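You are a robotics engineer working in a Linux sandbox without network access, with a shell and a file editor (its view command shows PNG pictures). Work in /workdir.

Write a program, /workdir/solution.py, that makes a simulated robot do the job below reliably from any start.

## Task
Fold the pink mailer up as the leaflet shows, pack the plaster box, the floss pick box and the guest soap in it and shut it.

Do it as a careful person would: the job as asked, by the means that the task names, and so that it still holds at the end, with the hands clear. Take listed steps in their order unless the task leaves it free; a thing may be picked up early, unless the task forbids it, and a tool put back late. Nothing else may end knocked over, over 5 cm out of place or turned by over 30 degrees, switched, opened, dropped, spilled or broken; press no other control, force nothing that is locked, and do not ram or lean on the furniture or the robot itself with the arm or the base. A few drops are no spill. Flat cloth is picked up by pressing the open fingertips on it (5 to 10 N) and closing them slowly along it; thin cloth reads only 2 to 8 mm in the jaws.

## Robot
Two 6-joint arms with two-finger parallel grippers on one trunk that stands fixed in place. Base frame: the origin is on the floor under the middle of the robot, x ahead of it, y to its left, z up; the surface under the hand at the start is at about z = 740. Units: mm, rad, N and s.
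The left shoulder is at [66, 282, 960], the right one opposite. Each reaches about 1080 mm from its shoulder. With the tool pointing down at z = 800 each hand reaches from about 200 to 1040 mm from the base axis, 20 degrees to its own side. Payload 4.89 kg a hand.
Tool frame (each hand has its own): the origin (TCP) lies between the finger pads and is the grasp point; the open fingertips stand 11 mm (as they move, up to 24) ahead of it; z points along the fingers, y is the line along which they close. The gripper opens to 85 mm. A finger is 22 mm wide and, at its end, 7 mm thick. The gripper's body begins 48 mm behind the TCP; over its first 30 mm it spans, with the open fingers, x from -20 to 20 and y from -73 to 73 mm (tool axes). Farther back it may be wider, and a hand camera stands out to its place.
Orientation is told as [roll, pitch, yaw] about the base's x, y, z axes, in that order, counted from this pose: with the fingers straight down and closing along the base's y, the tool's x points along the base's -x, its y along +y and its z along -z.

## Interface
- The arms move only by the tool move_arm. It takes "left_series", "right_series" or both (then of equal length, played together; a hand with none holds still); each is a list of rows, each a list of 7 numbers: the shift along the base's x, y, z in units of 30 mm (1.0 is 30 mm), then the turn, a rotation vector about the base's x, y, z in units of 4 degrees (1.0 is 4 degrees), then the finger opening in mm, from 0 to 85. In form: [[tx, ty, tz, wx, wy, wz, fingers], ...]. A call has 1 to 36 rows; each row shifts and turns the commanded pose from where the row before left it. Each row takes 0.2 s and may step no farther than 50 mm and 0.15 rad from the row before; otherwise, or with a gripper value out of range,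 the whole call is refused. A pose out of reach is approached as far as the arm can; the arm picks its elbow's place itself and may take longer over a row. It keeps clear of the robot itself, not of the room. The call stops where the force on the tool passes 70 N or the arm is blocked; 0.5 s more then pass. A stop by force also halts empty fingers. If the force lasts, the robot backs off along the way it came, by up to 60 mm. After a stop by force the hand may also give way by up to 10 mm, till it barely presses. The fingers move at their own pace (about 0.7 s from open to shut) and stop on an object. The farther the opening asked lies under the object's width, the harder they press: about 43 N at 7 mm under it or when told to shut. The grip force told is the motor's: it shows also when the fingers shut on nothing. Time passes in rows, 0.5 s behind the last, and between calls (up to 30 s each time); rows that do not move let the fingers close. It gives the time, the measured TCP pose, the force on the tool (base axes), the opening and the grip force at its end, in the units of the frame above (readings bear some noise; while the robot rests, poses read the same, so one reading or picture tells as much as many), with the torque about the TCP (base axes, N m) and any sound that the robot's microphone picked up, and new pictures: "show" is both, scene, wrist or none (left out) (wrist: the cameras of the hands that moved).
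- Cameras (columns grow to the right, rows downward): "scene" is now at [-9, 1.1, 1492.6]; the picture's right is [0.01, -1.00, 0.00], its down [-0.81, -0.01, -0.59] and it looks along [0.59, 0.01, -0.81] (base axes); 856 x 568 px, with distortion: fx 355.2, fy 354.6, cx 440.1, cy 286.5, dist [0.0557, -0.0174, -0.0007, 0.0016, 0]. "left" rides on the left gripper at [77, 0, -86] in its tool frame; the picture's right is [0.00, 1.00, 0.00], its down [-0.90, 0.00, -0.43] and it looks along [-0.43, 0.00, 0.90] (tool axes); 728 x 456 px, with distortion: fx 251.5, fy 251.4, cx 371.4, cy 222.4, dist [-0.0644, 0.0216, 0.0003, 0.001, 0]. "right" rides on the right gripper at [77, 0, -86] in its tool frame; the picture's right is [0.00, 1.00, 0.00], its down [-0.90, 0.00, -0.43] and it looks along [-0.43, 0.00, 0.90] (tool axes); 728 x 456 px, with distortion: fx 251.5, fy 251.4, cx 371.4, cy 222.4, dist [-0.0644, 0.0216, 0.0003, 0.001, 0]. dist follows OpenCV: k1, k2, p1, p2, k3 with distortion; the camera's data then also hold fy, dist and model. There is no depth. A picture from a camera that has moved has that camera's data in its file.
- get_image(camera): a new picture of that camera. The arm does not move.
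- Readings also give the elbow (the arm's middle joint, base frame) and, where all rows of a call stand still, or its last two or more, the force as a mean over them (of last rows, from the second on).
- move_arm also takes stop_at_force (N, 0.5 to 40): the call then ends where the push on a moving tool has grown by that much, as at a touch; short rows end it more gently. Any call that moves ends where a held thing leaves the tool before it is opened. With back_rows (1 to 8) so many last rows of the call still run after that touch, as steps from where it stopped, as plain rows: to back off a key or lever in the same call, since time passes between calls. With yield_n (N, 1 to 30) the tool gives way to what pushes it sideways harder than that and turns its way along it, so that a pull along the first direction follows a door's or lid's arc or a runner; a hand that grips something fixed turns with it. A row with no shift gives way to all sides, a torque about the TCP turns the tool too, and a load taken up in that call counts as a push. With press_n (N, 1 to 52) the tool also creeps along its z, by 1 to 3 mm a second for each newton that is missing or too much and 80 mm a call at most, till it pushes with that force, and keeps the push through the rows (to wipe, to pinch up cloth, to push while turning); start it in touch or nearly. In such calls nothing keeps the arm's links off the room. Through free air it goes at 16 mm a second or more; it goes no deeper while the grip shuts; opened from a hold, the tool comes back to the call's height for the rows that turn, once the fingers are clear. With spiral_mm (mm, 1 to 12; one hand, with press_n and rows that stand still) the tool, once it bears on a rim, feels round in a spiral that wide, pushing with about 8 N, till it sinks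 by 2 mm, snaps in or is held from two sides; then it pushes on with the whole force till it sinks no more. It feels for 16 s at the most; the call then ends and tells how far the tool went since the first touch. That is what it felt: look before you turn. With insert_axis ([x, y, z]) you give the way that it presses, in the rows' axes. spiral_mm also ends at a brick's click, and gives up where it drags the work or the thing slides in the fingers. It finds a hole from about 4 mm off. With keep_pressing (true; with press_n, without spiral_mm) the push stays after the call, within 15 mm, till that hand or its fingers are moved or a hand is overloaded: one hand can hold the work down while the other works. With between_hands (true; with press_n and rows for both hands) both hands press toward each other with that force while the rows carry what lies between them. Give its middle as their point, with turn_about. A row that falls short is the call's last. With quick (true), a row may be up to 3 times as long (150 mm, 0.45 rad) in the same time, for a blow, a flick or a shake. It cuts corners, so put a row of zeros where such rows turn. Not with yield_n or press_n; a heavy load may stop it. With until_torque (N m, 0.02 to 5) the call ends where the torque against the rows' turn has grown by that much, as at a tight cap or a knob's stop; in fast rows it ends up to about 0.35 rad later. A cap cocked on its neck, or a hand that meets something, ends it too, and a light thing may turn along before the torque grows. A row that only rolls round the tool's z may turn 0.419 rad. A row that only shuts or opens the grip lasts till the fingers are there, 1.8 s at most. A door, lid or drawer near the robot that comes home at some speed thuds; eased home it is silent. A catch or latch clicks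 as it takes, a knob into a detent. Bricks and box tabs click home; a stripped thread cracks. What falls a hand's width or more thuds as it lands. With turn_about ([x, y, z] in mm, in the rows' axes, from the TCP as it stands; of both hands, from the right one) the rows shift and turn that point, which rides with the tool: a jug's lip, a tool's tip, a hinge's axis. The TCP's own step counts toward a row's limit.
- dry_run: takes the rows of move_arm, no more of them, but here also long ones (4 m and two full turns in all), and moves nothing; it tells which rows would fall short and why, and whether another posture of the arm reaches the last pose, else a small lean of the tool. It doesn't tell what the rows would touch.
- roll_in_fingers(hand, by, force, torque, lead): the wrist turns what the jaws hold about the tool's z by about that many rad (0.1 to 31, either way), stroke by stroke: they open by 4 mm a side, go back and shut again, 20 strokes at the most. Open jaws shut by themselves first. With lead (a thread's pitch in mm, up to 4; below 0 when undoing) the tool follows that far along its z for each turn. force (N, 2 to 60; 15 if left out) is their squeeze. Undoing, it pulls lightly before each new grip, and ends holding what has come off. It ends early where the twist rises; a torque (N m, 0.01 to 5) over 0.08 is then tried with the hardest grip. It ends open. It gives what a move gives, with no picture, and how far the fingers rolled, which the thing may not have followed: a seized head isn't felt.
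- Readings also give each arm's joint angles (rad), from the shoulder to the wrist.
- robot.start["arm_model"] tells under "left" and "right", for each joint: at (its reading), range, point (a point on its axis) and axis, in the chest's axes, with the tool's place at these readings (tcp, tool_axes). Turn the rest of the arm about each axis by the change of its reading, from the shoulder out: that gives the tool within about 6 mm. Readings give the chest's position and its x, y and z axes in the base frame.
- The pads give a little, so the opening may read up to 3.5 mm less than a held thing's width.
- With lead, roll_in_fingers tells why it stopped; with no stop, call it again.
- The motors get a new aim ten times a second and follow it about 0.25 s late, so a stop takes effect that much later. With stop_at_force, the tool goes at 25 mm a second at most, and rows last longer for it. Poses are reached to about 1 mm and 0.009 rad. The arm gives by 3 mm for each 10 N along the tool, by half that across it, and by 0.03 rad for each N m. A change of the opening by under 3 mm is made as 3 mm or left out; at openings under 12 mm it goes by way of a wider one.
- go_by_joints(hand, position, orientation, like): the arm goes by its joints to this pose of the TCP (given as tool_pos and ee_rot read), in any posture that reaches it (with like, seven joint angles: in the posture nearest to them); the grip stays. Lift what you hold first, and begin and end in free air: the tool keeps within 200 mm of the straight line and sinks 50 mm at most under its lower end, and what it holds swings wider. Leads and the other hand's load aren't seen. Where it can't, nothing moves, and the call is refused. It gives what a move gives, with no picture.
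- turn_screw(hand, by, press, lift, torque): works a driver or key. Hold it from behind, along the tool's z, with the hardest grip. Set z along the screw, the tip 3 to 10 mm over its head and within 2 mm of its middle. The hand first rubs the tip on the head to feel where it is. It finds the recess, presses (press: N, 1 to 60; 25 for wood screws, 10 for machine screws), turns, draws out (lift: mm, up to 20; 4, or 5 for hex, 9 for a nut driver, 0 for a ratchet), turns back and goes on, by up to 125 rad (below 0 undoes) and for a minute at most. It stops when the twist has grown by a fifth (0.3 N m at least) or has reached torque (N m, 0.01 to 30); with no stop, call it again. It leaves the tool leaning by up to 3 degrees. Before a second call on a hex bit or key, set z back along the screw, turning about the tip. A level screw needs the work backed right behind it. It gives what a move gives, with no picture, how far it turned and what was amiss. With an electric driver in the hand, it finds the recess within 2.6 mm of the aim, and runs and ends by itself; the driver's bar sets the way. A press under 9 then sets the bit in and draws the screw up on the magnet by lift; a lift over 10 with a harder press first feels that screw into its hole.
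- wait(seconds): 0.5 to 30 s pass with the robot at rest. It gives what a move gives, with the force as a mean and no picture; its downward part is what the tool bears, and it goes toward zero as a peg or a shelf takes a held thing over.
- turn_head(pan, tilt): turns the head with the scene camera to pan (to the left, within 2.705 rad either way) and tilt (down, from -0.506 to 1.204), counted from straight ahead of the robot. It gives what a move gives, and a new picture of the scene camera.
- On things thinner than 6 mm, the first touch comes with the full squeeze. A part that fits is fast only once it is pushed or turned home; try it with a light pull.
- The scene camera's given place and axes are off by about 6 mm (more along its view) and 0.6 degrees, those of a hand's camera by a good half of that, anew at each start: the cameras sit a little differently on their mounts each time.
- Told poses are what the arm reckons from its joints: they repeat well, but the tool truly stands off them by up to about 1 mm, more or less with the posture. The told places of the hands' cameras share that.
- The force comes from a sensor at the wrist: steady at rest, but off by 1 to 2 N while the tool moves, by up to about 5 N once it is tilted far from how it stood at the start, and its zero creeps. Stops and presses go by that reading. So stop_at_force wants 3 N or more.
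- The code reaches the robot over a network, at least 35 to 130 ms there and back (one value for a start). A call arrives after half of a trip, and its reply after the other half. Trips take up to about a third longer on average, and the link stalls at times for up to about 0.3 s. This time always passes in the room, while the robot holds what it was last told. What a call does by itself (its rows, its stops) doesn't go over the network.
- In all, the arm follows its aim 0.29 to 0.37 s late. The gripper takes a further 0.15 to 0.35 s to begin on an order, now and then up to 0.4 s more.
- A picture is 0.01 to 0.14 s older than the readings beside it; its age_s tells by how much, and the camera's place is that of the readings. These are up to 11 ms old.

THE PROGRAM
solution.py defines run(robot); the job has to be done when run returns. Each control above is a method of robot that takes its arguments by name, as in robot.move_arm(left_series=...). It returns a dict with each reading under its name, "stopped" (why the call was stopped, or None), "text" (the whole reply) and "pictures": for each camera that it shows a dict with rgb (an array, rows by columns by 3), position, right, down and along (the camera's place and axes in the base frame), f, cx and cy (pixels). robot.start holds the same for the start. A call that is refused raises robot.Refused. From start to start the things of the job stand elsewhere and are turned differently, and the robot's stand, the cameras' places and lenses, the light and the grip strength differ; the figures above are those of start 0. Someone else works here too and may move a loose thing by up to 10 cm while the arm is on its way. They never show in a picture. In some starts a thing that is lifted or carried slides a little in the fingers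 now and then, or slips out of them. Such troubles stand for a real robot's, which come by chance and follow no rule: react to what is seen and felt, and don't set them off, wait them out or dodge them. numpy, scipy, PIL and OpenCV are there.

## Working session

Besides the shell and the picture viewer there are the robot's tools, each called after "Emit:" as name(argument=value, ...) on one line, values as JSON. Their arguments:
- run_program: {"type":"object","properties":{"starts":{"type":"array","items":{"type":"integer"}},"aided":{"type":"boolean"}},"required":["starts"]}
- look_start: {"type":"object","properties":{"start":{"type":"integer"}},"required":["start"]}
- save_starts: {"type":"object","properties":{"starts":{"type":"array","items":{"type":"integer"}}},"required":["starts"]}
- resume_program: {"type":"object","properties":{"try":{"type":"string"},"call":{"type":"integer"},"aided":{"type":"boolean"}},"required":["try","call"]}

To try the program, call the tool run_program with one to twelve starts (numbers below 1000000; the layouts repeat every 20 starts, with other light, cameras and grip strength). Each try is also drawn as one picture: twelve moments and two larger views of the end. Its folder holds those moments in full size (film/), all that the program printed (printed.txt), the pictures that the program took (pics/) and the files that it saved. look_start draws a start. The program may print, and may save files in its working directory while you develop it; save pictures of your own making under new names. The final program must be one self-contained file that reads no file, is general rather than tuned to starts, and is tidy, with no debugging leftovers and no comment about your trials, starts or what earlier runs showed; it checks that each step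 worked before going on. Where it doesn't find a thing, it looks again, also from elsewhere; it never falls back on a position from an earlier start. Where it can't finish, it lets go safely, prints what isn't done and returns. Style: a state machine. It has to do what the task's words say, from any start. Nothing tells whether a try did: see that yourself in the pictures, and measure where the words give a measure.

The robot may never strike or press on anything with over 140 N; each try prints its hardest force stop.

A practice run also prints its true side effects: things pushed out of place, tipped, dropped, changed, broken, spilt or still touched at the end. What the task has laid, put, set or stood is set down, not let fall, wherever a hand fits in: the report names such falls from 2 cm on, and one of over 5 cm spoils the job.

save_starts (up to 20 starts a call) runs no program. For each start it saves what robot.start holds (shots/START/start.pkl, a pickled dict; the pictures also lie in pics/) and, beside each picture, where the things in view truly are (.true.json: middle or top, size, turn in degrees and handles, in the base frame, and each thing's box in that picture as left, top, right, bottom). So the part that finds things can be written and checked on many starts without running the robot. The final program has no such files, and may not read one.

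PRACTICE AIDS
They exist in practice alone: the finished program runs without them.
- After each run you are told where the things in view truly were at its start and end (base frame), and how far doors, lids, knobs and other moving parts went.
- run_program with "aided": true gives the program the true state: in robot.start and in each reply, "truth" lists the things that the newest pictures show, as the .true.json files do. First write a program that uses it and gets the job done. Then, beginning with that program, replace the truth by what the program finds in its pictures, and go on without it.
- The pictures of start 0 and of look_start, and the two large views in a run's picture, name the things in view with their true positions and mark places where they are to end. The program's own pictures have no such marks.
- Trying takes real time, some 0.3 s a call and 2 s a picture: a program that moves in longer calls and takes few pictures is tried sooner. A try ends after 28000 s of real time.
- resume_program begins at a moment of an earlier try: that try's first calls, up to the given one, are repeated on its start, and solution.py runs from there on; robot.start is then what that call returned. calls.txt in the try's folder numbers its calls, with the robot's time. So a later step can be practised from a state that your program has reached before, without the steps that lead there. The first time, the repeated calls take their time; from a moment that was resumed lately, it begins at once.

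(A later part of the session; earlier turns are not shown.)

View /tmp/m0.png

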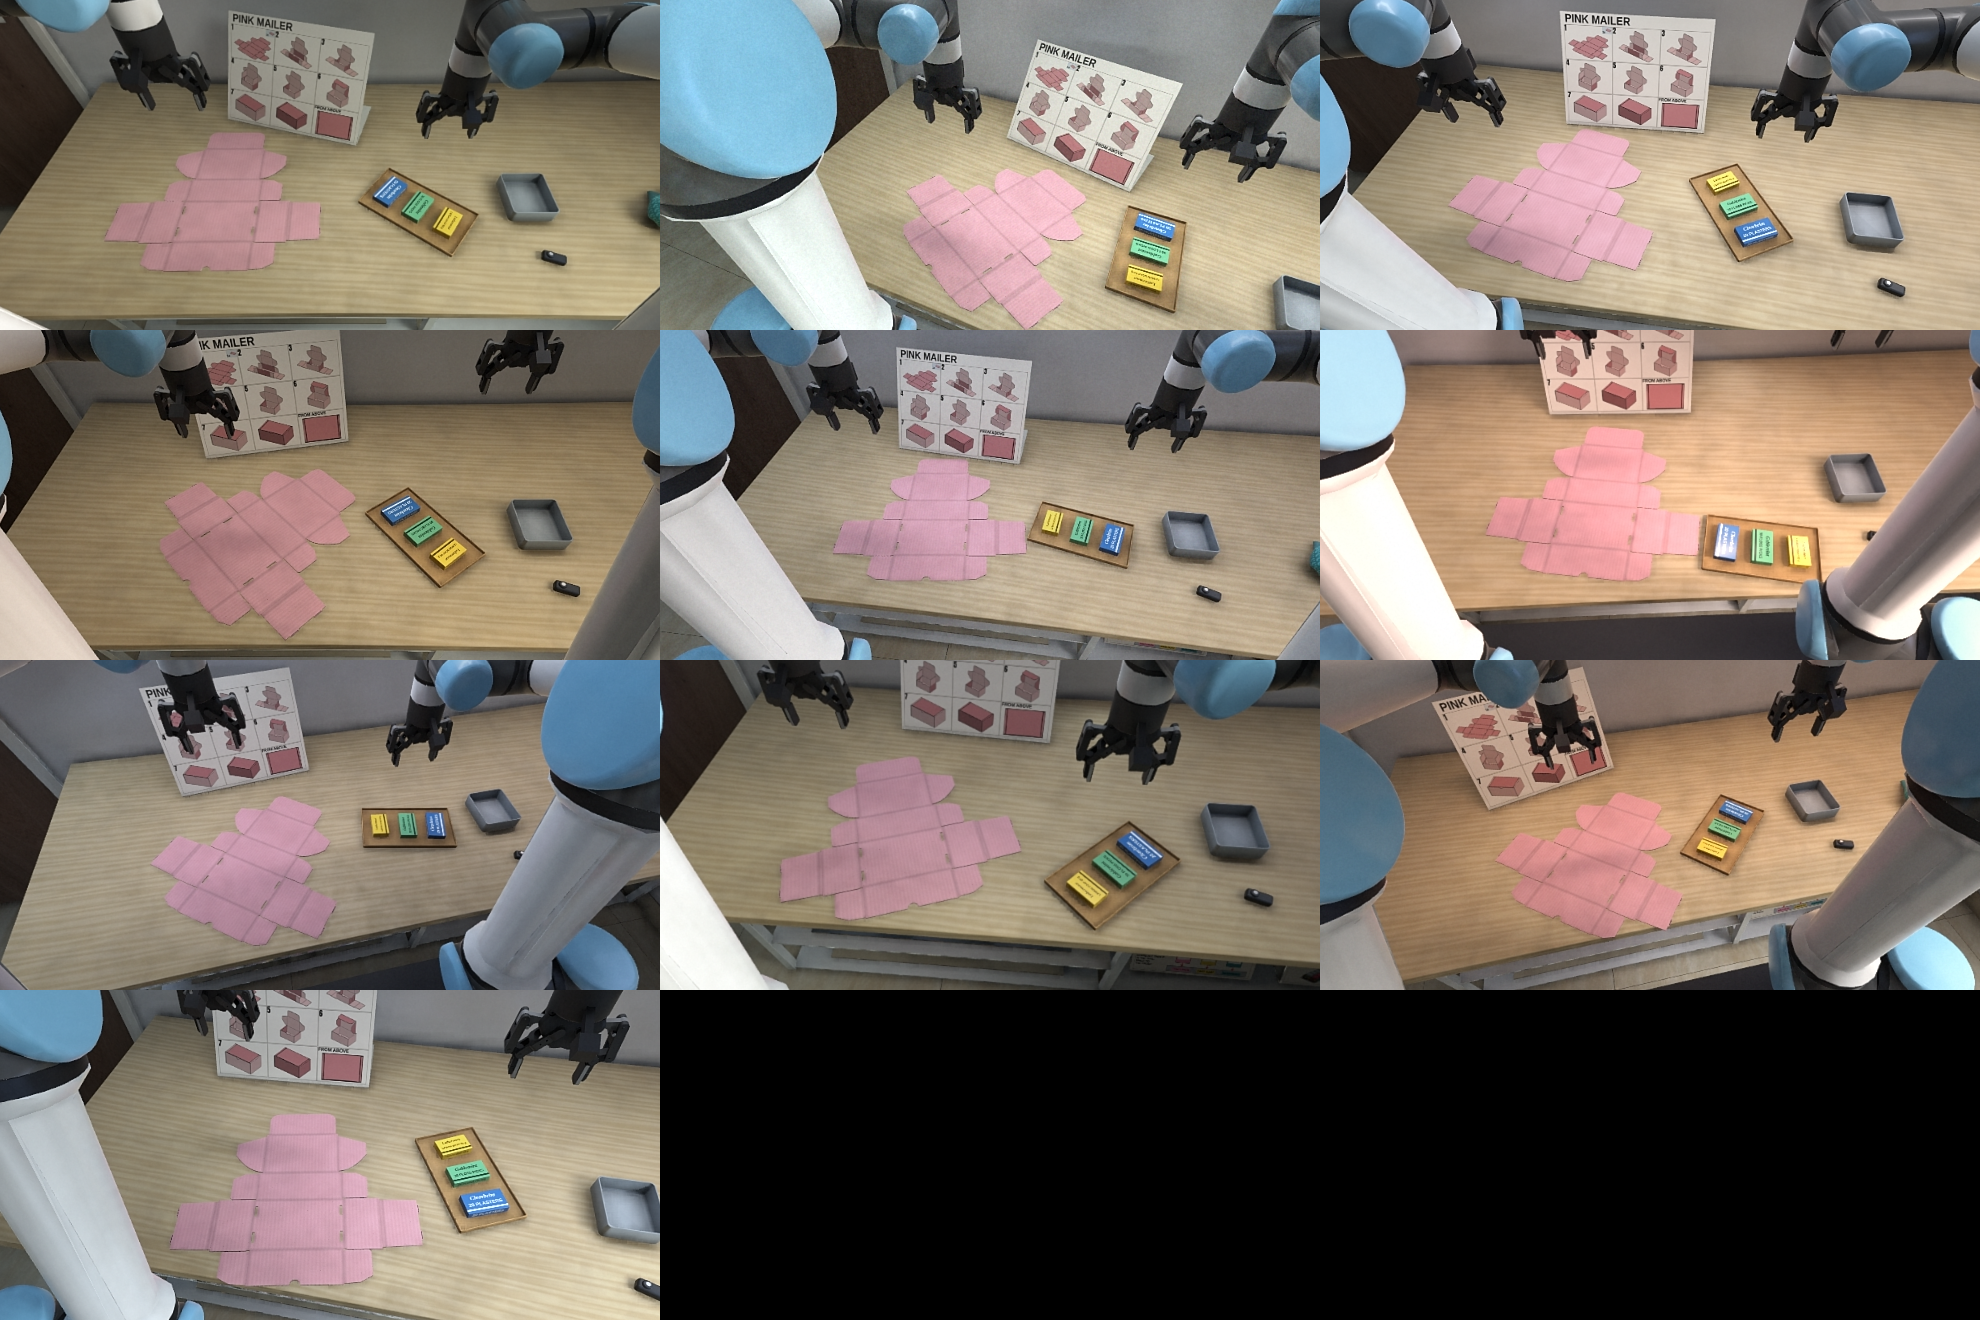

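View /tmp/m1.png

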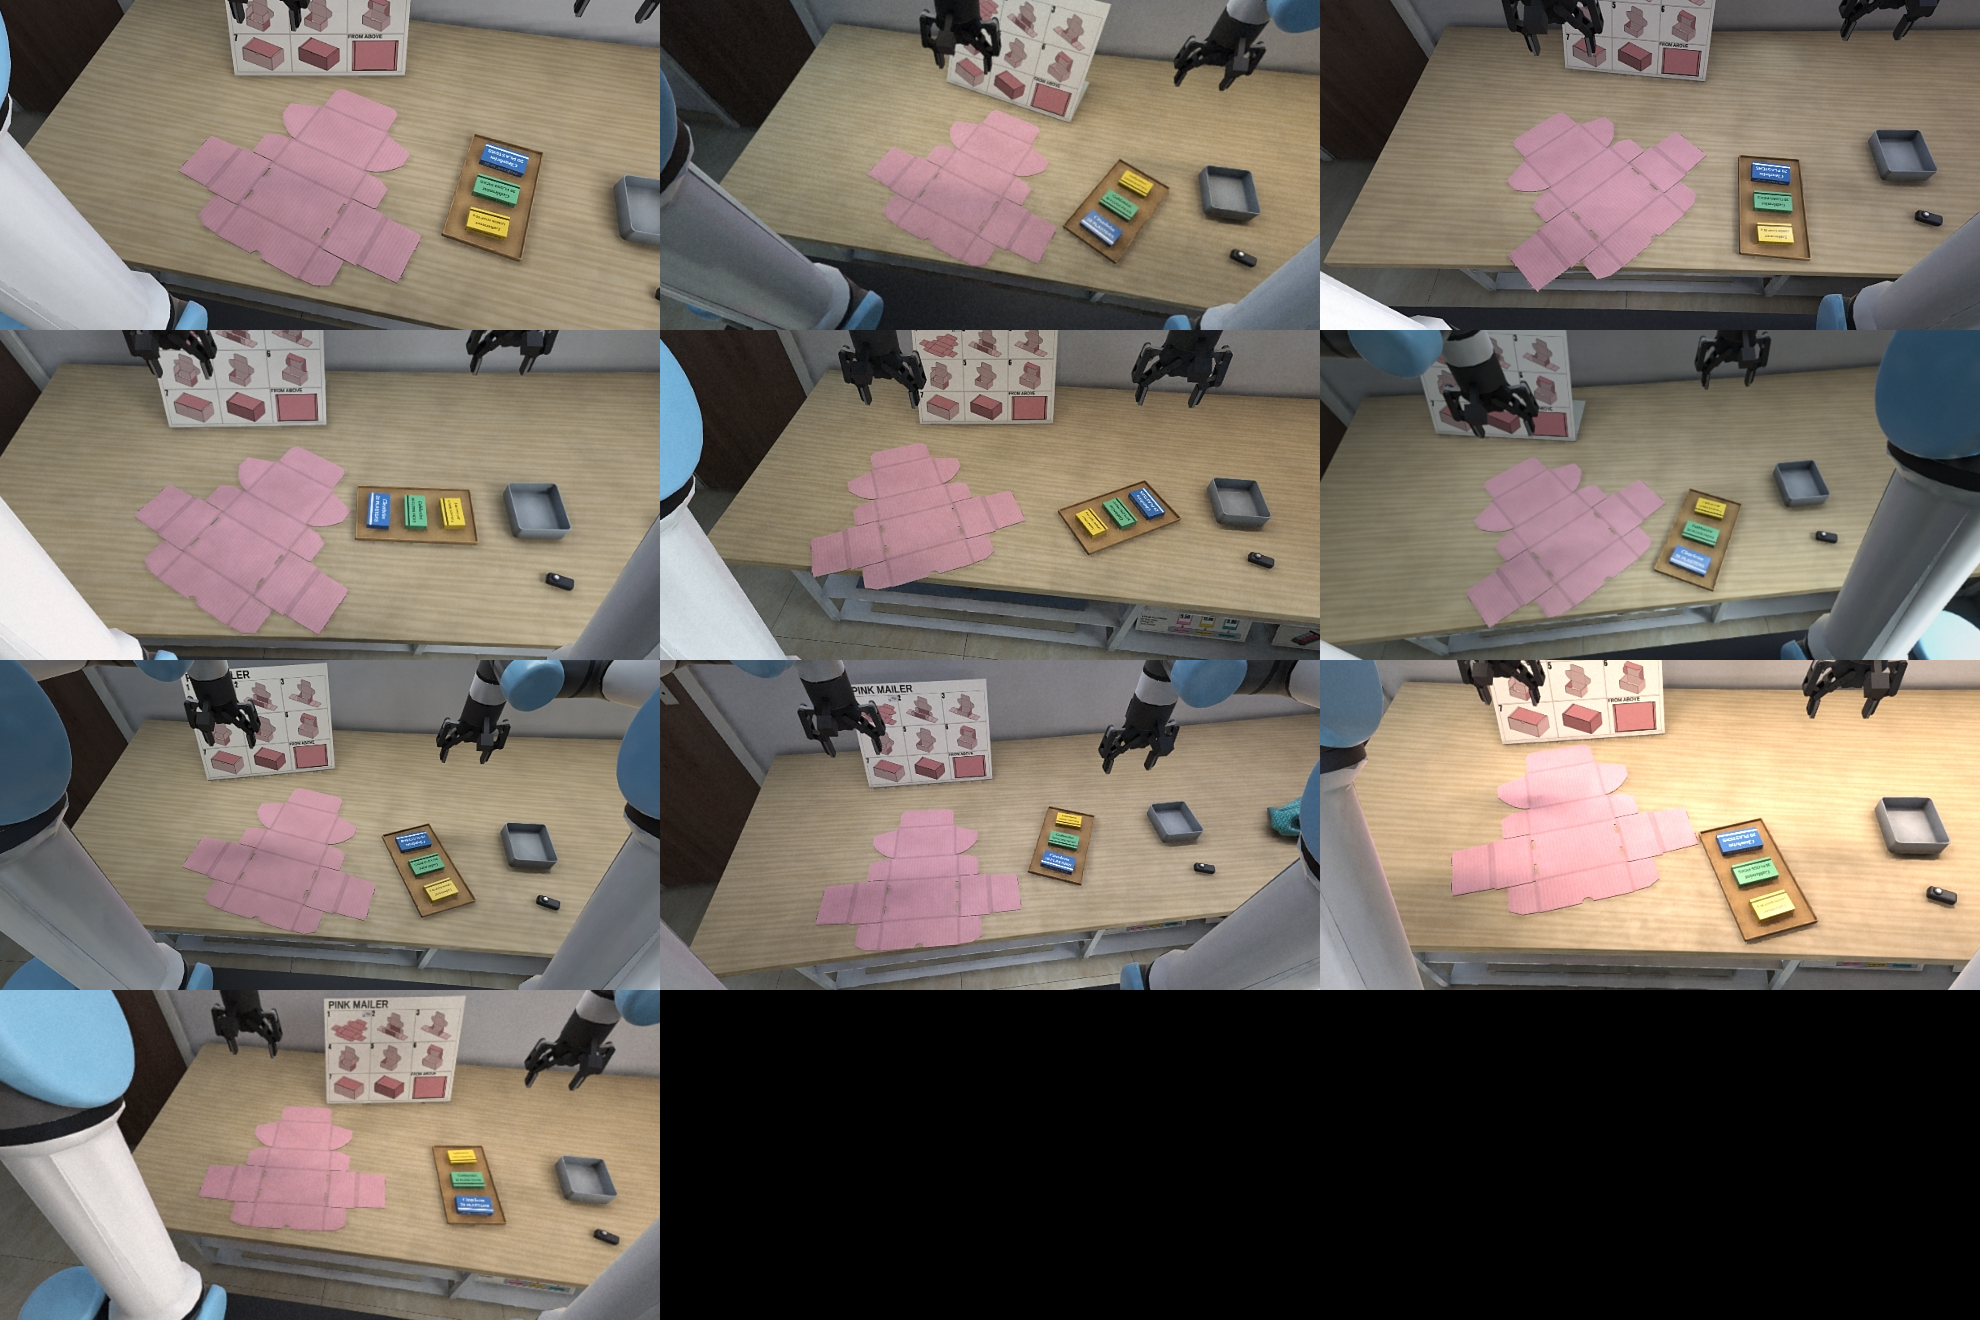

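```bash
cd /workdir; python3 -c "
import json,pickle
for i in range(20):
    T={}
    for c in ['scene','left','right']:
        for t in json.load(open(f'shots/{i}/pics/000_{c}.true.json'))['things']: T[t['name']]=t
    s=pickle.load(open(f'shots/{i}/start.pkl','rb'))
    print('==',i,s['left_tool_pos'],s['right_tool_pos'],s['chest position'],s['head pan, tilt'])
    for n,t in T.items():
        if 'size' in t: print('   ',n,t.get('centre',t.get('top')),t['size'],t['yaw'])
"
```

```text
== 0 [546.3, 305.6, 1068.5] [566.6, -224.8, 981.3] [0.1, 0.1, 959.9] [0.014, 0.935]
    pink mailer [506.0, 311.0, 741.0] [196.0, 123.0, 3.0] -90.0
    plaster box [592.0, -132.0, 752.0] [90.0, 50.0, 17.0] 140.0
    pink mailer inside [510.0, 311.0, 743.0] [152.0, 96.0] -90.0
    floss pick box [542.0, -198.0, 752.0] [85.0, 48.0, 17.0] 143.0
    guest soap [492.0, -264.0, 753.0] [75.0, 46.0, 18.0] 146.0
    order tray [542.0, -198.0, 746.0] [150.0, 270.0, 12.0] 143.0
    grey tub [568.0, -475.0, 760.0] [110.0, 130.0, 40.0] -90.0
== 1 [562.6, 391.2, 1012.6] [608.6, -137.4, 1028.0] [0.0, -0.0, 959.9] [0.391, 0.848]
    pink mailer [474.0, 300.0, 741.0] [196.0, 123.0, 3.0] -119.0
    plaster box [683.0, -106.0, 752.0] [90.0, 50.0, 17.0] 86.0
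    pink mailer inside [478.0, 298.0, 743.0] [152.0, 96.0] -119.0
    floss pick box [600.0, -105.0, 752.0] [85.0, 48.0, 17.0] 89.0
    guest soap [517.0, -105.0, 753.0] [75.0, 46.0, 18.0] 92.0
    order tray [600.0, -105.0, 746.0] [150.0, 270.0, 12.0] 89.0
== 2 [529.9, 458.2, 1002.1] [583.5, -163.2, 990.6] [0.0, -0.0, 959.9] [0.126, 0.929]
    pink mailer [477.0, 353.0, 741.0] [196.0, 123.0, 3.0] -103.0
    plaster box [499.0, -156.0, 752.0] [90.0, 50.0, 17.0] -63.0
    pink mailer inside [481.0, 352.0, 743.0] [152.0, 96.0] -103.0
    floss pick box [571.0, -114.0, 752.0] [85.0, 48.0, 17.0] -60.0
    guest soap [643.0, -73.0, 753.0] [75.0, 46.0, 18.0] -57.0
    order tray [571.0, -114.0, 746.0] [150.0, 270.0, 12.0] -60.0
    grey tub [568.0, -425.0, 760.0] [110.0, 130.0, 40.0] -90.0
== 3 [620.2, 277.7, 996.4] [709.5, -339.3, 1038.0] [0.0, 0.1, 960.0] [0.002, 0.944]
    pink mailer [503.0, 253.0, 741.0] [196.0, 123.0, 3.0] -137.0
    plaster box [618.0, -148.0, 752.0] [90.0, 50.0, 17.0] 124.0
    pink mailer inside [505.0, 250.0, 743.0] [152.0, 96.0] -137.0
    floss pick box [552.0, -198.0, 752.0] [85.0, 48.0, 17.0] 127.0
    guest soap [485.0, -248.0, 753.0] [75.0, 46.0, 18.0] 130.0
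    grey tub [568.0, -475.0, 760.0] [110.0, 130.0, 40.0] -90.0
== 4 [627.7, 424.7, 1016.2] [666.2, -254.9, 1000.8] [-0.0, -0.1, 959.9] [0.131, 0.913]
    pink mailer [536.0, 266.0, 741.0] [196.0, 123.0, 3.0] -83.0
    plaster box [583.0, -224.0, 752.0] [90.0, 50.0, 17.0] -16.0
    pink mailer inside [540.0, 266.0, 743.0] [152.0, 96.0] -83.0
    floss pick box [601.0, -143.0, 752.0] [85.0, 48.0, 17.0] -13.0
    guest soap [620.0, -62.0, 753.0] [75.0, 46.0, 18.0] -10.0
    order tray [601.0, -143.0, 746.0] [150.0, 270.0, 12.0] -13.0
    grey tub [618.0, -425.0, 760.0] [110.0, 130.0, 40.0] -90.0
== 5 [672.5, 169.1, 1022.7] [665.6, -442.4, 1030.9] [-0.0, -0.1, 960.0] [-0.049, 1.084]
    pink mailer [415.0, 141.0, 741.0] [196.0, 123.0, 3.0] -99.0
    plaster box [349.0, -177.0, 752.0] [90.0, 50.0, 17.0] 166.0
    pink mailer inside [419.0, 141.0, 743.0] [152.0, 96.0] -99.0
    floss pick box [333.0, -258.0, 752.0] [85.0, 48.0, 17.0] 169.0
    guest soap [317.0, -340.0, 753.0] [75.0, 46.0, 18.0] 172.0
    mailer leaflet [894.0, 80.0, 873.0] [420.0, 193.0, 265.0] -91.0
    grey tub [518.0, -525.0, 760.0] [110.0, 130.0, 40.0] -90.0
== 6 [611.8, 106.7, 1070.9] [598.9, -343.9, 974.6] [-0.0, -0.0, 960.1] [-0.223, 0.974]
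    pink mailer [484.0, 138.0, 741.0] [196.0, 123.0, 3.0] -128.0
    plaster box [554.0, -440.0, 752.0] [90.0, 50.0, 17.0] -15.0
    pink mailer inside [487.0, 136.0, 743.0] [152.0, 96.0] -128.0
    floss pick box [572.0, -359.0, 752.0] [85.0, 48.0, 17.0] -12.0
    guest soap [589.0, -278.0, 753.0] [75.0, 46.0, 18.0] -9.0
    order tray [572.0, -359.0, 746.0] [150.0, 270.0, 12.0] -12.0
    grey tub [568.0, -625.0, 760.0] [110.0, 130.0, 40.0] -90.0
== 7 [654.0, 393.3, 1004.6] [539.7, -149.3, 1016.2] [-0.1, -0.1, 960.1] [0.072, 0.948]
    pink mailer [547.0, 258.0, 741.0] [196.0, 123.0, 3.0] -70.0
    plaster box [600.0, -263.0, 752.0] [90.0, 50.0, 17.0] 41.0
    pink mailer inside [551.0, 259.0, 743.0] [152.0, 96.0] -70.0
    floss pick box [543.0, -203.0, 752.0] [85.0, 48.0, 17.0] 44.0
    guest soap [485.0, -143.0, 753.0] [75.0, 46.0, 18.0] 47.0
    order tray [543.0, -203.0, 746.0] [150.0, 270.0, 12.0] 44.0
== 8 [647.8, 50.7, 1000.8] [569.0, -448.2, 1048.2] [-0.1, -0.1, 960.2] [-0.218, 0.963]
    pink mailer [501.0, 79.0, 741.0] [196.0, 123.0, 3.0] -127.0
    plaster box [631.0, -389.0, 752.0] [90.0, 50.0, 17.0] 44.0
    pink mailer inside [504.0, 76.0, 743.0] [152.0, 96.0] -127.0
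    floss pick box [570.0, -332.0, 752.0] [85.0, 48.0, 17.0] 47.0
    guest soap [510.0, -276.0, 753.0] [75.0, 46.0, 18.0] 50.0
    order tray [570.0, -332.0, 746.0] [150.0, 270.0, 12.0] 47.0
== 9 [674.9, 376.4, 1004.7] [565.8, -199.3, 1070.2] [-0.1, -0.1, 960.0] [0.187, 0.972]
    pink mailer [418.0, 189.0, 741.0] [196.0, 123.0, 3.0] -78.0
    plaster box [536.0, -193.0, 752.0] [90.0, 50.0, 17.0] -68.0
    pink mailer inside [422.0, 189.0, 743.0] [152.0, 96.0] -78.0
    floss pick box [611.0, -158.0, 752.0] [85.0, 48.0, 17.0] -65.0
    guest soap [686.0, -123.0, 753.0] [75.0, 46.0, 18.0] -62.0
    mailer leaflet [951.0, 322.0, 873.0] [420.0, 193.0, 265.0] -86.0
    order tray [611.0, -158.0, 746.0] [150.0, 270.0, 12.0] -65.0
== 10 [565.6, 267.3, 1042.8] [695.5, -274.5, 1037.0] [-0.0, -0.1, 960.1] [0.204, 1.033]
    pink mailer [407.0, 208.0, 741.0] [196.0, 123.0, 3.0] -107.0
    plaster box [595.0, -202.0, 752.0] [90.0, 50.0, 17.0] 77.0
    pink mailer inside [411.0, 207.0, 743.0] [152.0, 96.0] -107.0
    floss pick box [513.0, -188.0, 752.0] [85.0, 48.0, 17.0] 80.0
    guest soap [431.0, -174.0, 753.0] [75.0, 46.0, 18.0] 83.0
    order tray [513.0, -188.0, 746.0] [150.0, 270.0, 12.0] 80.0
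    mailer leaflet [868.0, 263.0, 873.0] [420.0, 193.0, 265.0] -78.0
== 11 [529.8, 183.3, 1042.0] [644.1, -315.1, 972.8] [-0.1, 0.0, 960.1] [0.178, 1.061]
    pink mailer [388.0, 195.0, 741.0] [196.0, 123.0, 3.0] -109.0
    plaster box [365.0, -170.0, 752.0] [90.0, 50.0, 17.0] -123.0
    pink mailer inside [392.0, 194.0, 743.0] [152.0, 96.0] -109.0
    floss pick box [437.0, -211.0, 752.0] [85.0, 48.0, 17.0] -120.0
    guest soap [509.0, -253.0, 753.0] [75.0, 46.0, 18.0] -117.0
    grey tub [518.0, -475.0, 760.0] [110.0, 130.0, 40.0] -90.0
    order tray [437.0, -211.0, 746.0] [150.0, 270.0, 12.0] -120.0
== 12 [531.7, 176.6, 1078.8] [608.2, -371.1, 1058.0] [0.1, 0.1, 960.1] [0.019, 1.037]
    pink mailer [432.0, 116.0, 741.0] [196.0, 123.0, 3.0] -45.0
    plaster box [514.0, -257.0, 752.0] [90.0, 50.0, 17.0] 82.0
    pink mailer inside [435.0, 119.0, 743.0] [152.0, 96.0] -45.0
    floss pick box [431.0, -251.0, 752.0] [85.0, 48.0, 17.0] 85.0
    guest soap [349.0, -244.0, 753.0] [75.0, 46.0, 18.0] 88.0
    grey tub [568.0, -575.0, 760.0] [110.0, 130.0, 40.0] -90.0
    order tray [431.0, -251.0, 746.0] [150.0, 270.0, 12.0] 85.0
== 13 [636.5, 314.3, 1017.9] [678.5, -289.7, 1005.2] [0.0, -0.0, 960.0] [0.026, 1.028]
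    pink mailer [404.0, 240.0, 741.0] [196.0, 123.0, 3.0] -121.0
    plaster box [514.0, -75.0, 752.0] [90.0, 50.0, 17.0] 176.0
    pink mailer inside [408.0, 238.0, 743.0] [152.0, 96.0] -121.0
    floss pick box [513.0, -158.0, 752.0] [85.0, 48.0, 17.0] 179.0
    guest soap [511.0, -241.0, 753.0] [75.0, 46.0, 18.0] -178.0
    mailer leaflet [885.0, 275.0, 873.0] [420.0, 193.0, 265.0] -87.0
    grey tub [518.0, -425.0, 760.0] [110.0, 130.0, 40.0] -90.0
    order tray [513.0, -158.0, 746.0] [150.0, 270.0, 12.0] 179.0
== 14 [625.2, 288.9, 1055.3] [651.2, -230.5, 1079.0] [-0.1, -0.1, 959.9] [0.105, 0.918]
    pink mailer [550.0, 263.0, 741.0] [196.0, 123.0, 3.0] -65.0
    plaster box [694.0, -301.0, 752.0] [90.0, 50.0, 17.0] 27.0
    pink mailer inside [554.0, 265.0, 743.0] [152.0, 96.0] -65.0
    floss pick box [653.0, -229.0, 752.0] [85.0, 48.0, 17.0] 30.0
    guest soap [611.0, -157.0, 753.0] [75.0, 46.0, 18.0] 33.0
    order tray [653.0, -229.0, 746.0] [150.0, 270.0, 12.0] 30.0
== 15 [554.0, 220.8, 1020.7] [653.7, -241.7, 1027.4] [-0.1, -0.0, 959.9] [-0.113, 1.018]
    pink mailer [453.0, 141.0, 741.0] [196.0, 123.0, 3.0] -55.0
    plaster box [366.0, -138.0, 752.0] [90.0, 50.0, 17.0] -121.0
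    pink mailer inside [456.0, 143.0, 743.0] [152.0, 96.0] -55.0
    floss pick box [440.0, -177.0, 752.0] [85.0, 48.0, 17.0] -118.0
    guest soap [513.0, -215.0, 753.0] [75.0, 46.0, 18.0] -115.0
== 16 [610.3, 296.5, 1021.9] [655.2, -246.7, 973.5] [-0.1, -0.1, 960.2] [0.073, 0.993]
    pink mailer [432.0, 201.0, 741.0] [196.0, 123.0, 3.0] -104.0
    plaster box [565.0, -166.0, 752.0] [90.0, 50.0, 17.0] 109.0
    pink mailer inside [435.0, 200.0, 743.0] [152.0, 96.0] -104.0
    floss pick box [488.0, -196.0, 752.0] [85.0, 48.0, 17.0] 112.0
    guest soap [410.0, -226.0, 753.0] [75.0, 46.0, 18.0] 115.0
    order tray [488.0, -196.0, 746.0] [150.0, 270.0, 12.0] 112.0
    grey tub [568.0, -475.0, 760.0] [110.0, 130.0, 40.0] -90.0
    mailer leaflet [916.0, 309.0, 873.0] [420.0, 193.0, 265.0] -77.0
== 17 [636.6, 215.2, 1071.7] [553.5, -366.9, 1037.1] [0.0, -0.1, 960.0] [-0.133, 0.941]
    pink mailer [455.0, 136.0, 741.0] [196.0, 123.0, 3.0] -93.0
    plaster box [517.0, -246.0, 752.0] [90.0, 50.0, 17.0] -118.0
    pink mailer inside [459.0, 135.0, 743.0] [152.0, 96.0] -93.0
    floss pick box [593.0, -280.0, 752.0] [85.0, 48.0, 17.0] -115.0
    guest soap [668.0, -315.0, 753.0] [75.0, 46.0, 18.0] -112.0
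    order tray [593.0, -280.0, 746.0] [150.0, 270.0, 12.0] -115.0
    grey tub [618.0, -625.0, 760.0] [110.0, 130.0, 40.0] -90.0
== 18 [736.8, 310.1, 975.4] [653.0, -292.5, 1020.1] [-0.0, 0.1, 959.7] [0.028, 0.976]
    pink mailer [551.0, 194.0, 741.0] [196.0, 123.0, 3.0] -74.0
    plaster box [570.0, -156.0, 752.0] [90.0, 50.0, 17.0] 104.0
    pink mailer inside [555.0, 195.0, 743.0] [152.0, 96.0] -74.0
    floss pick box [491.0, -181.0, 752.0] [85.0, 48.0, 17.0] 107.0
    guest soap [412.0, -205.0, 753.0] [75.0, 46.0, 18.0] 110.0
    mailer leaflet [1000.0, 232.0, 873.0] [420.0, 193.0, 265.0] -82.0
    order tray [491.0, -181.0, 746.0] [150.0, 270.0, 12.0] 107.0
== 19 [663.1, 315.1, 1038.9] [669.2, -369.2, 1014.5] [0.2, -0.0, 960.1] [0.138, 0.983]
    pink mailer [495.0, 216.0, 741.0] [196.0, 123.0, 3.0] -86.0
    plaster box [494.0, -277.0, 752.0] [90.0, 50.0, 17.0] -85.0
    pink mailer inside [499.0, 216.0, 743.0] [152.0, 96.0] -86.0
    floss pick box [576.0, -265.0, 752.0] [85.0, 48.0, 17.0] -82.0
    guest soap [658.0, -254.0, 753.0] [75.0, 46.0, 18.0] -79.0
    order tray [576.0, -265.0, 746.0] [150.0, 270.0, 12.0] -82.0
    grey tub [618.0, -575.0, 760.0] [110.0, 130.0, 40.0] -90.0
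```

```bash
cd /workdir; mkdir -p dev; cat > dev/lib0.py <<'EOF'
import numpy as np, json
from scipy.spatial.transform import Rotation as Rot
R0=np.diag([-1.,1,-1])
def rot(axis,deg):
    a=np.array(axis,float); return Rot.from_rotvec(a/np.linalg.norm(a)*np.radians(deg)).as_matrix()
def pose_of(r,h):
    return np.array(r[h+'_tool_pos'],float), Rot.from_euler('xyz',r[h+'_ee_rot']).as_matrix()@R0
class Bot:
    def __init__(s,robot):
        s.robot=robot; s.r=robot.start
        s.cmd={h:pose_of(s.r,h) for h in('left','right')}
        s.grip={h:min(85,s.r[h+'_opening']) for h in('left','right')}
    def go(s,h,p,R=None,grip=None,show=None,step=45,**kw):
        p0,Rr=s.cmd[h]; R=Rr if R is None else R; p=np.array(p,float)
        if grip is not None: s.grip[h]=grip
        rv=Rot.from_matrix(R@Rr.T).as_rotvec()
        n=int(max(1,np.ceil(np.linalg.norm(p-p0)/step),np.ceil(np.linalg.norm(rv)/0.14)))
        row=list((p-p0)/n/30)+list(np.degrees(rv)/n/4)+[s.grip[h]]
        while n>0:
            k=min(n,36); n-=k
            a={h+'_series':[row]*k}
            if show and n==0: a['show']=show
            s.r=s.robot.move_arm(**a,**kw)
        s.cmd[h]=(p,R)
        if s.r['stopped']: s.cmd[h]=pose_of(s.r,h)
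        return s.r
EOF
cat dev/lib0.py > solution.py; cat >> solution.py <<'EOF'
def run(robot):
    b=Bot(robot)
    for t in robot.start.get('truth',[]): print(t)
    R=rot([0,1,0],-55)@R0
    for z in (1040,960,885):
        for y in (300,170,40):
            r=b.go('left',[790,y,z],R,show='wrist')
            print(r['left_tool_pos'],r['stopped'])
    print(r['text'])
    r=b.go('left',[600,300,1000],R0)
    R=rot([0,1,0],25)@R0
    for x,y in ((450,310),(450,150),(450,470),(620,310),(780,310),(700,180)):
        r=b.go('left',[x,y,810],R,show='wrist')
        print(r['left_tool_pos'],r['stopped'])
    for t in r['truth']: print(t)
EOF
```

```text
(no output)
```

Emit:
run_program(starts=[0], aided=true)

```text
start 0: the program ran to its end; ended at 32 s after 16 calls; force stops 0; side effects: none; picture: runs/002_start0/film.png
truly, at the start (base frame, mm): pink mailer middle [506.0, 311.0, 741.0], turned -90.0 degrees; plaster box middle [592.0, -132.0, 752.0], turned 140.0 degrees; pink mailer inside top [510.0, 311.0, 743.0], turned -90.0 degrees; floss pick box middle [542.0, -198.0, 752.0], turned 143.0 degrees; guest soap middle [492.0, -264.0, 753.0], turned 146.0 degrees; order tray middle [542.0, -198.0, 746.0], turned 143.0 degrees; pink mailer back wall middle [606.0, 311.0, 741.0], turned to -0.0 degrees (shut 90.0, open 0.0); grey tub middle [568.0, -475.0, 760.0], turned -90.0 degrees; pink mailer right back ear middle [605.0, 188.0, 741.0], turned to 0.0 degrees (shut 90.0, open 0.0); pink mailer right outer wall middle [507.0, 174.0, 741.0], turned to -0.0 degrees (shut 90.0, open 0.0); pink mailer front wall middle [406.0, 310.0, 741.0], turned to 0.0 degrees (shut 90.0, open 0.0); pink mailer left back ear middle [604.0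, 434.0, 741.0], turned to 0.0 degrees (shut 90.0, open 0.0); pink mailer left outer wall middle [505.0, 448.0, 741.0], turned to 0.0 degrees (shut 90.0, open 0.0); pink mailer lid middle [704.0, 312.0, 741.0], turned to 0.0 degrees (shut 90.0, open 0.0); pink mailer right wall top middle [507.0, 132.0, 741.0], turned to 0.0 degrees (shut 90.0, open 0.0); pink mailer right front ear middle [408.0, 187.0, 741.0], turned to -0.0 degrees (shut 90.0, open 0.0)
truly, at the end (base frame, mm): pink mailer middle [506.0, 311.0, 741.0], turned -90.0 degrees; plaster box middle [592.0, -132.0, 752.0], turned 140.0 degrees; pink mailer inside top [510.0, 311.0, 743.0], turned -90.0 degrees; floss pick box middle [542.0, -198.0, 752.0], turned 143.0 degrees; guest soap middle [492.0, -264.0, 753.0], turned 146.0 degrees; pink mailer right lid wing middle [705.0, 196.0, 741.0], turned to 0.0 degrees (shut 90.0, open 0.0); pink mailer right back ear middle [605.0, 188.0, 741.0], turned to 0.0 degrees (shut 90.0, open 0.0); pink mailer lid middle [704.0, 312.0, 741.0], turned to 0.0 degrees (shut 90.0, open 0.0); pink mailer back wall middle [606.0, 311.0, 741.0], turned to -0.0 degrees (shut 90.0, open 0.0); pink mailer tuck flap middle [799.0, 312.0, 741.0], turned to -0.0 degrees (shut 90.0, open 0.0); pink mailer right outer wall middle [507.0, 174.0, 741.0], turned to -0.0 degrees (shut 90.0, open 0.0); pink mailer right wall top middle [507.0, 132.0, 741.0], turned to 0.0 degrees (shut 90.0, open 0.0); pink mailer right inner wall middle [507.0, 91.0, 741.0], turned to 0.0 degrees (shut 90.0, open 0.0); mailer leaflet middle [928.0, 127.0, 873.0], turned -107.0 degrees; order tray middle [542.0, -198.0, 746.0], turned 143.0 degrees; pink mailer left lid wing middle [703.0, 428.0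, 741.0], turned to 0.0 degrees (shut 90.0, open 0.0)
truly, parts that move: pink mailer back wall turns from 90 (shut) to 0 (open) degrees: -0 at the start, -0 to -0 on the way, -0 at the end; pink mailer right back ear turns from 90 (shut) to 0 (open) degrees: 0 at the start, 0 to 0 on the way, 0 at the end; pink mailer right outer wall turns from 90 (shut) to 0 (open) degrees: -0 at the start, -0 to -0 on the way, -0 at the end; pink mailer front wall turns from 90 (shut) to 0 (open) degrees: 0 at the start, 0 to 0 on the way, 0 at the end; pink mailer left back ear turns from 90 (shut) to 0 (open) degrees: 0 at the start, 0 to 0 on the way, 0 at the end; pink mailer left outer wall turns from 90 (shut) to 0 (open) degrees: 0 at the start, 0 to 0 on the way, 0 at the end; pink mailer lid turns from 90 (shut) to 0 (open) degrees: 0 at the start, 0 to 0 on the way, 0 at the end; pink mailer right wall top turns from 90 (shut) to 0 (open) degrees: 0 at the start, 0 to 0 on the way, 0 at the end
inside', 'top': [510.0, 311.0, 743.0], 'size': [152.0, 96.0], 'yaw': -90.0}
{'name': 'floss pick box', 'centre': [542.0, -198.0, 752.0], 'size': [85.0, 48.0, 17.0], 'yaw': 143.0, 'tilt': 0, 'foot_top_z': [744.0, 761.0]}
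{'name': 'guest soap', 'centre': [492.0, -264.0, 753.0], 'size': [75.0, 46.0, 18.0], 'yaw': 146.0, 'tilt': 0, 'foot_top_z': [744.0, 762.0]}
{'name': 'pink mailer right lid wing', 'centre': [705.0, 196.0, 741.0], 'handles': [[716.0, 165.0, 741.0]], 'moves': 'turns', 'axis': [-1.0, -0.01, 0.0], 'pivot': [703.0, 225.0, 741.0], 'now': 0.0, 'shut_open': [90.0, 0.0]}
{'name': 'pink mailer right back ear', 'centre': [605.0, 188.0, 741.0], 'handles': [[601.0, 167.0, 741.0]], 'moves': 'turns', 'axis': [-1.0, -0.01, 0.0], 'pivot': [607.0, 216.0, 741.0], 'now': 0.0, 'shut_open': [90.0, 0.0]}
{'name': 'pink mailer lid', 'centre': [704.0, 312.0, 741.0], 'moves': 'turns', 'axis': [0.01, -1.0, 0.0], 'pivot': [644.0, 311.0, 741.0], 'now': 0.0, 'shut_open': [90.0, 0.0]}
{'name': 'pink mailer back wall', 'centre': [606.0, 311.0, 741.0], 'moves': 'turns', 'axis': [0.01, -1.0, 0.0], 'pivot': [567.0, 311.0, 741.0], 'now': -0.0, 'shut_open': [90.0, 0.0]}
{'name': 'pink mailer tuck flap', 'centre': [799.0, 312.0, 741.0], 'handles': [[826.0, 312.0, 741.0]], 'moves': 'turns', 'axis': [0.01, -1.0, 0.0], 'pivot': [764.0, 312.0, 741.0], 'now': -0.0, 'shut_open': [90.0, 0.0]}
{'name': 'pink mailer right outer wall', 'centre': [507.0, 174.0, 741.0], 'moves': 'turns', 'axis': [-1.0, -0.01, 0.0], 'pivot': [506.0, 212.0, 741.0], 'now': -0.0, 'shut_open': [90.0, 0.0]}
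{'name': 'pink mailer right wall top', 'centre': [507.0, 132.0, 741.0], 'moves': 'turns', 'axis': [-1.0, -0.01, 0.0], 'pivot': [507.0, 135.0, 741.0], 'now': 0.0, 'shut_open': [90.0, 0.0]}
{'name': 'pink mailer right inner wall', 'centre': [507.0, 91.0, 741.0], 'handles': [[507.0, 60.0, 741.0]], 'moves': 'turns', 'axis': [-1.0, -0.01, 0.0], 'pivot': [507.0, 129.0, 741.0], 'now': 0.0, 'shut_open': [90.0, 0.0]}
{'name': 'mailer leaflet', 'centre': [928.0, 127.0, 873.0], 'size': [420.0, 193.0, 265.0], 'yaw': -107.0, 'tilt': 0, 'foot_top_z': [740.0, 1005.0]}
{'name': 'order tray', 'centre': [542.0, -198.0, 746.0], 'size': [150.0, 270.0, 12.0], 'yaw': 143.0, 'tilt': 0, 'foot_top_z': [740.0, 752.0]}
{'name': 'pink mailer left lid wing', 'centre': [703.0, 428.0, 741.0], 'handles': [[715.0, 459.0, 741.0]], 'moves': 'turns', 'axis': [1.0, 0.01, 0.0], 'pivot': [702.0, 399.0, 741.0], 'now': 0.0, 'shut_open': [90.0, 0.0]}
```

```bash
cd /workdir; ls runs/002_start0 runs/002_start0/pics; cat runs/002_start0/calls.txt | cut -c1-200; grep -v "^{" runs/002_start0/printed.txt
```

```text
runs/002_start0:
calls.txt
film
film.png
pics
printed.txt
solution.py

runs/002_start0/pics:
000_left.json
000_left.png
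000_right.json
000_right.png
000_scene.json
000_scene.png
001_left.json
001_left.png
002_left.json
002_left.png
003_left.json
003_left.png
005_left.json
005_left.png
006_left.json
006_left.png
007_left.json
007_left.png
009_left.json
009_left.png
010_left.json
010_left.png
011_left.json
011_left.png
014_left.json
014_left.png
015_left.json
015_left.png
017_left.json
017_left.png
018_left.json
018_left.png
019_left.json
019_left.png
021_left.json
021_left.png
1 2.2 s move_arm
2 3.6 s move_arm
3 5.9 s move_arm
4 9.1 s move_arm
5 10.5 s move_arm
6 12.0 s move_arm
7 14.2 s move_arm
8 15.7 s move_arm
9 17.1 s move_arm
10 19.4 s move_arm
11 21.4 s move_arm
12 24.0 s move_arm
13 26.5 s move_arm
14 28.5 s move_arm
15 30.1 s move_arm
16 31.7 s move_arm
[789.9, 300.2, 1040.0] None
[789.8, 169.7, 1039.4] None
[790.4, 40.9, 1039.8] None
[789.9, 299.6, 959.6] None
[790.0, 169.3, 959.6] None
[790.1, 39.3, 959.7] None
[789.9, 298.8, 885.0] None
[789.7, 169.5, 885.1] None
[789.6, 39.8, 885.1] None
clock: 17.1
left_tool_pos: [789.6, 39.8, 885.1]
left_ee_rot: [0.002, -0.958, 0.002]
left_force: [3.6, 1.4, -0.6]
left_wrist_torque: [-0.14, 0.26, -0.14]
left_opening: 85.1
left_finger_force: 0.1
left_joint angles: [0.415, 0.853, 0.0, 1.567, 3.335, 1.911, 0.25]
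left_elbow: [349.9, 284.1, 1238.8]
right_tool_pos: [566.6, -225.0, 981.3]
right_ee_rot: [0.0, -0.002, 0.0]
right_force: [-0.2, -0.3, -0.6]
right_wrist_torque: [0.03, -0.03, 0.01]
right_opening: 85.1
right_finger_force: 0.0
right_joint angles: [0.119, 0.157, 0.0, 1.824, 1.983, 1.571, 0.117]
right_elbow: [124.8, -404.9, 1380.0]
left joints allow a turn about the tool's z of: [3.316, -2.793]
chest position: [0.1, 0.0, 959.9]
chest axes: [[1.0, -0.0001, 0.0], [0.0001, 1.0, 0.0001], [0.0, -0.0001, 1.0]]
head pan, tilt: [0.014, 0.935]
[449.6, 310.0, 809.9] None
[449.2, 150.3, 809.8] None
[449.8, 470.5, 810.2] None
[619.3, 309.5, 810.0] None
[778.9, 309.8, 810.1] None
[699.2, 179.9, 809.7] None
```

```bash
cd /workdir; cat > dev/mont.py <<'EOF'
import sys
from PIL import Image, ImageDraw
# usage: mont.py out cols scale rot files...
out,cols,sc,rot=sys.argv[1],int(sys.argv[2]),float(sys.argv[3]),int(sys.argv[4])
ims=[]
for f in sys.argv[5:]:
    im=Image.open(f).convert('RGB')
    if rot: im=im.rotate(rot,expand=True)
    im=im.resize((int(im.width*sc),int(im.height*sc)),Image.LANCZOS)
    ImageDraw.Draw(im).text((3,3),f.split('/')[-1],fill=(255,255,0))
    ims.append(im)
w=max(i.width for i in ims);h=max(i.height for i in ims)
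W=Image.new('RGB',(w*cols,h*((len(ims)+cols-1)//cols)))
for k,im in enumerate(ims): W.paste(im,((k%cols)*w,(k//cols)*h))
W.save(out)
EOF
cd runs/002_start0/pics; python3 /workdir/dev/mont.py /tmp/a.png 3 0.9 180 00[1-9]_left.png 01[01]_left.png;  python3 /workdir/dev/mont.py /tmp/b.png 2 1 180 01[4-9]_left.png 021_left.png
```

```text
(no output)
```

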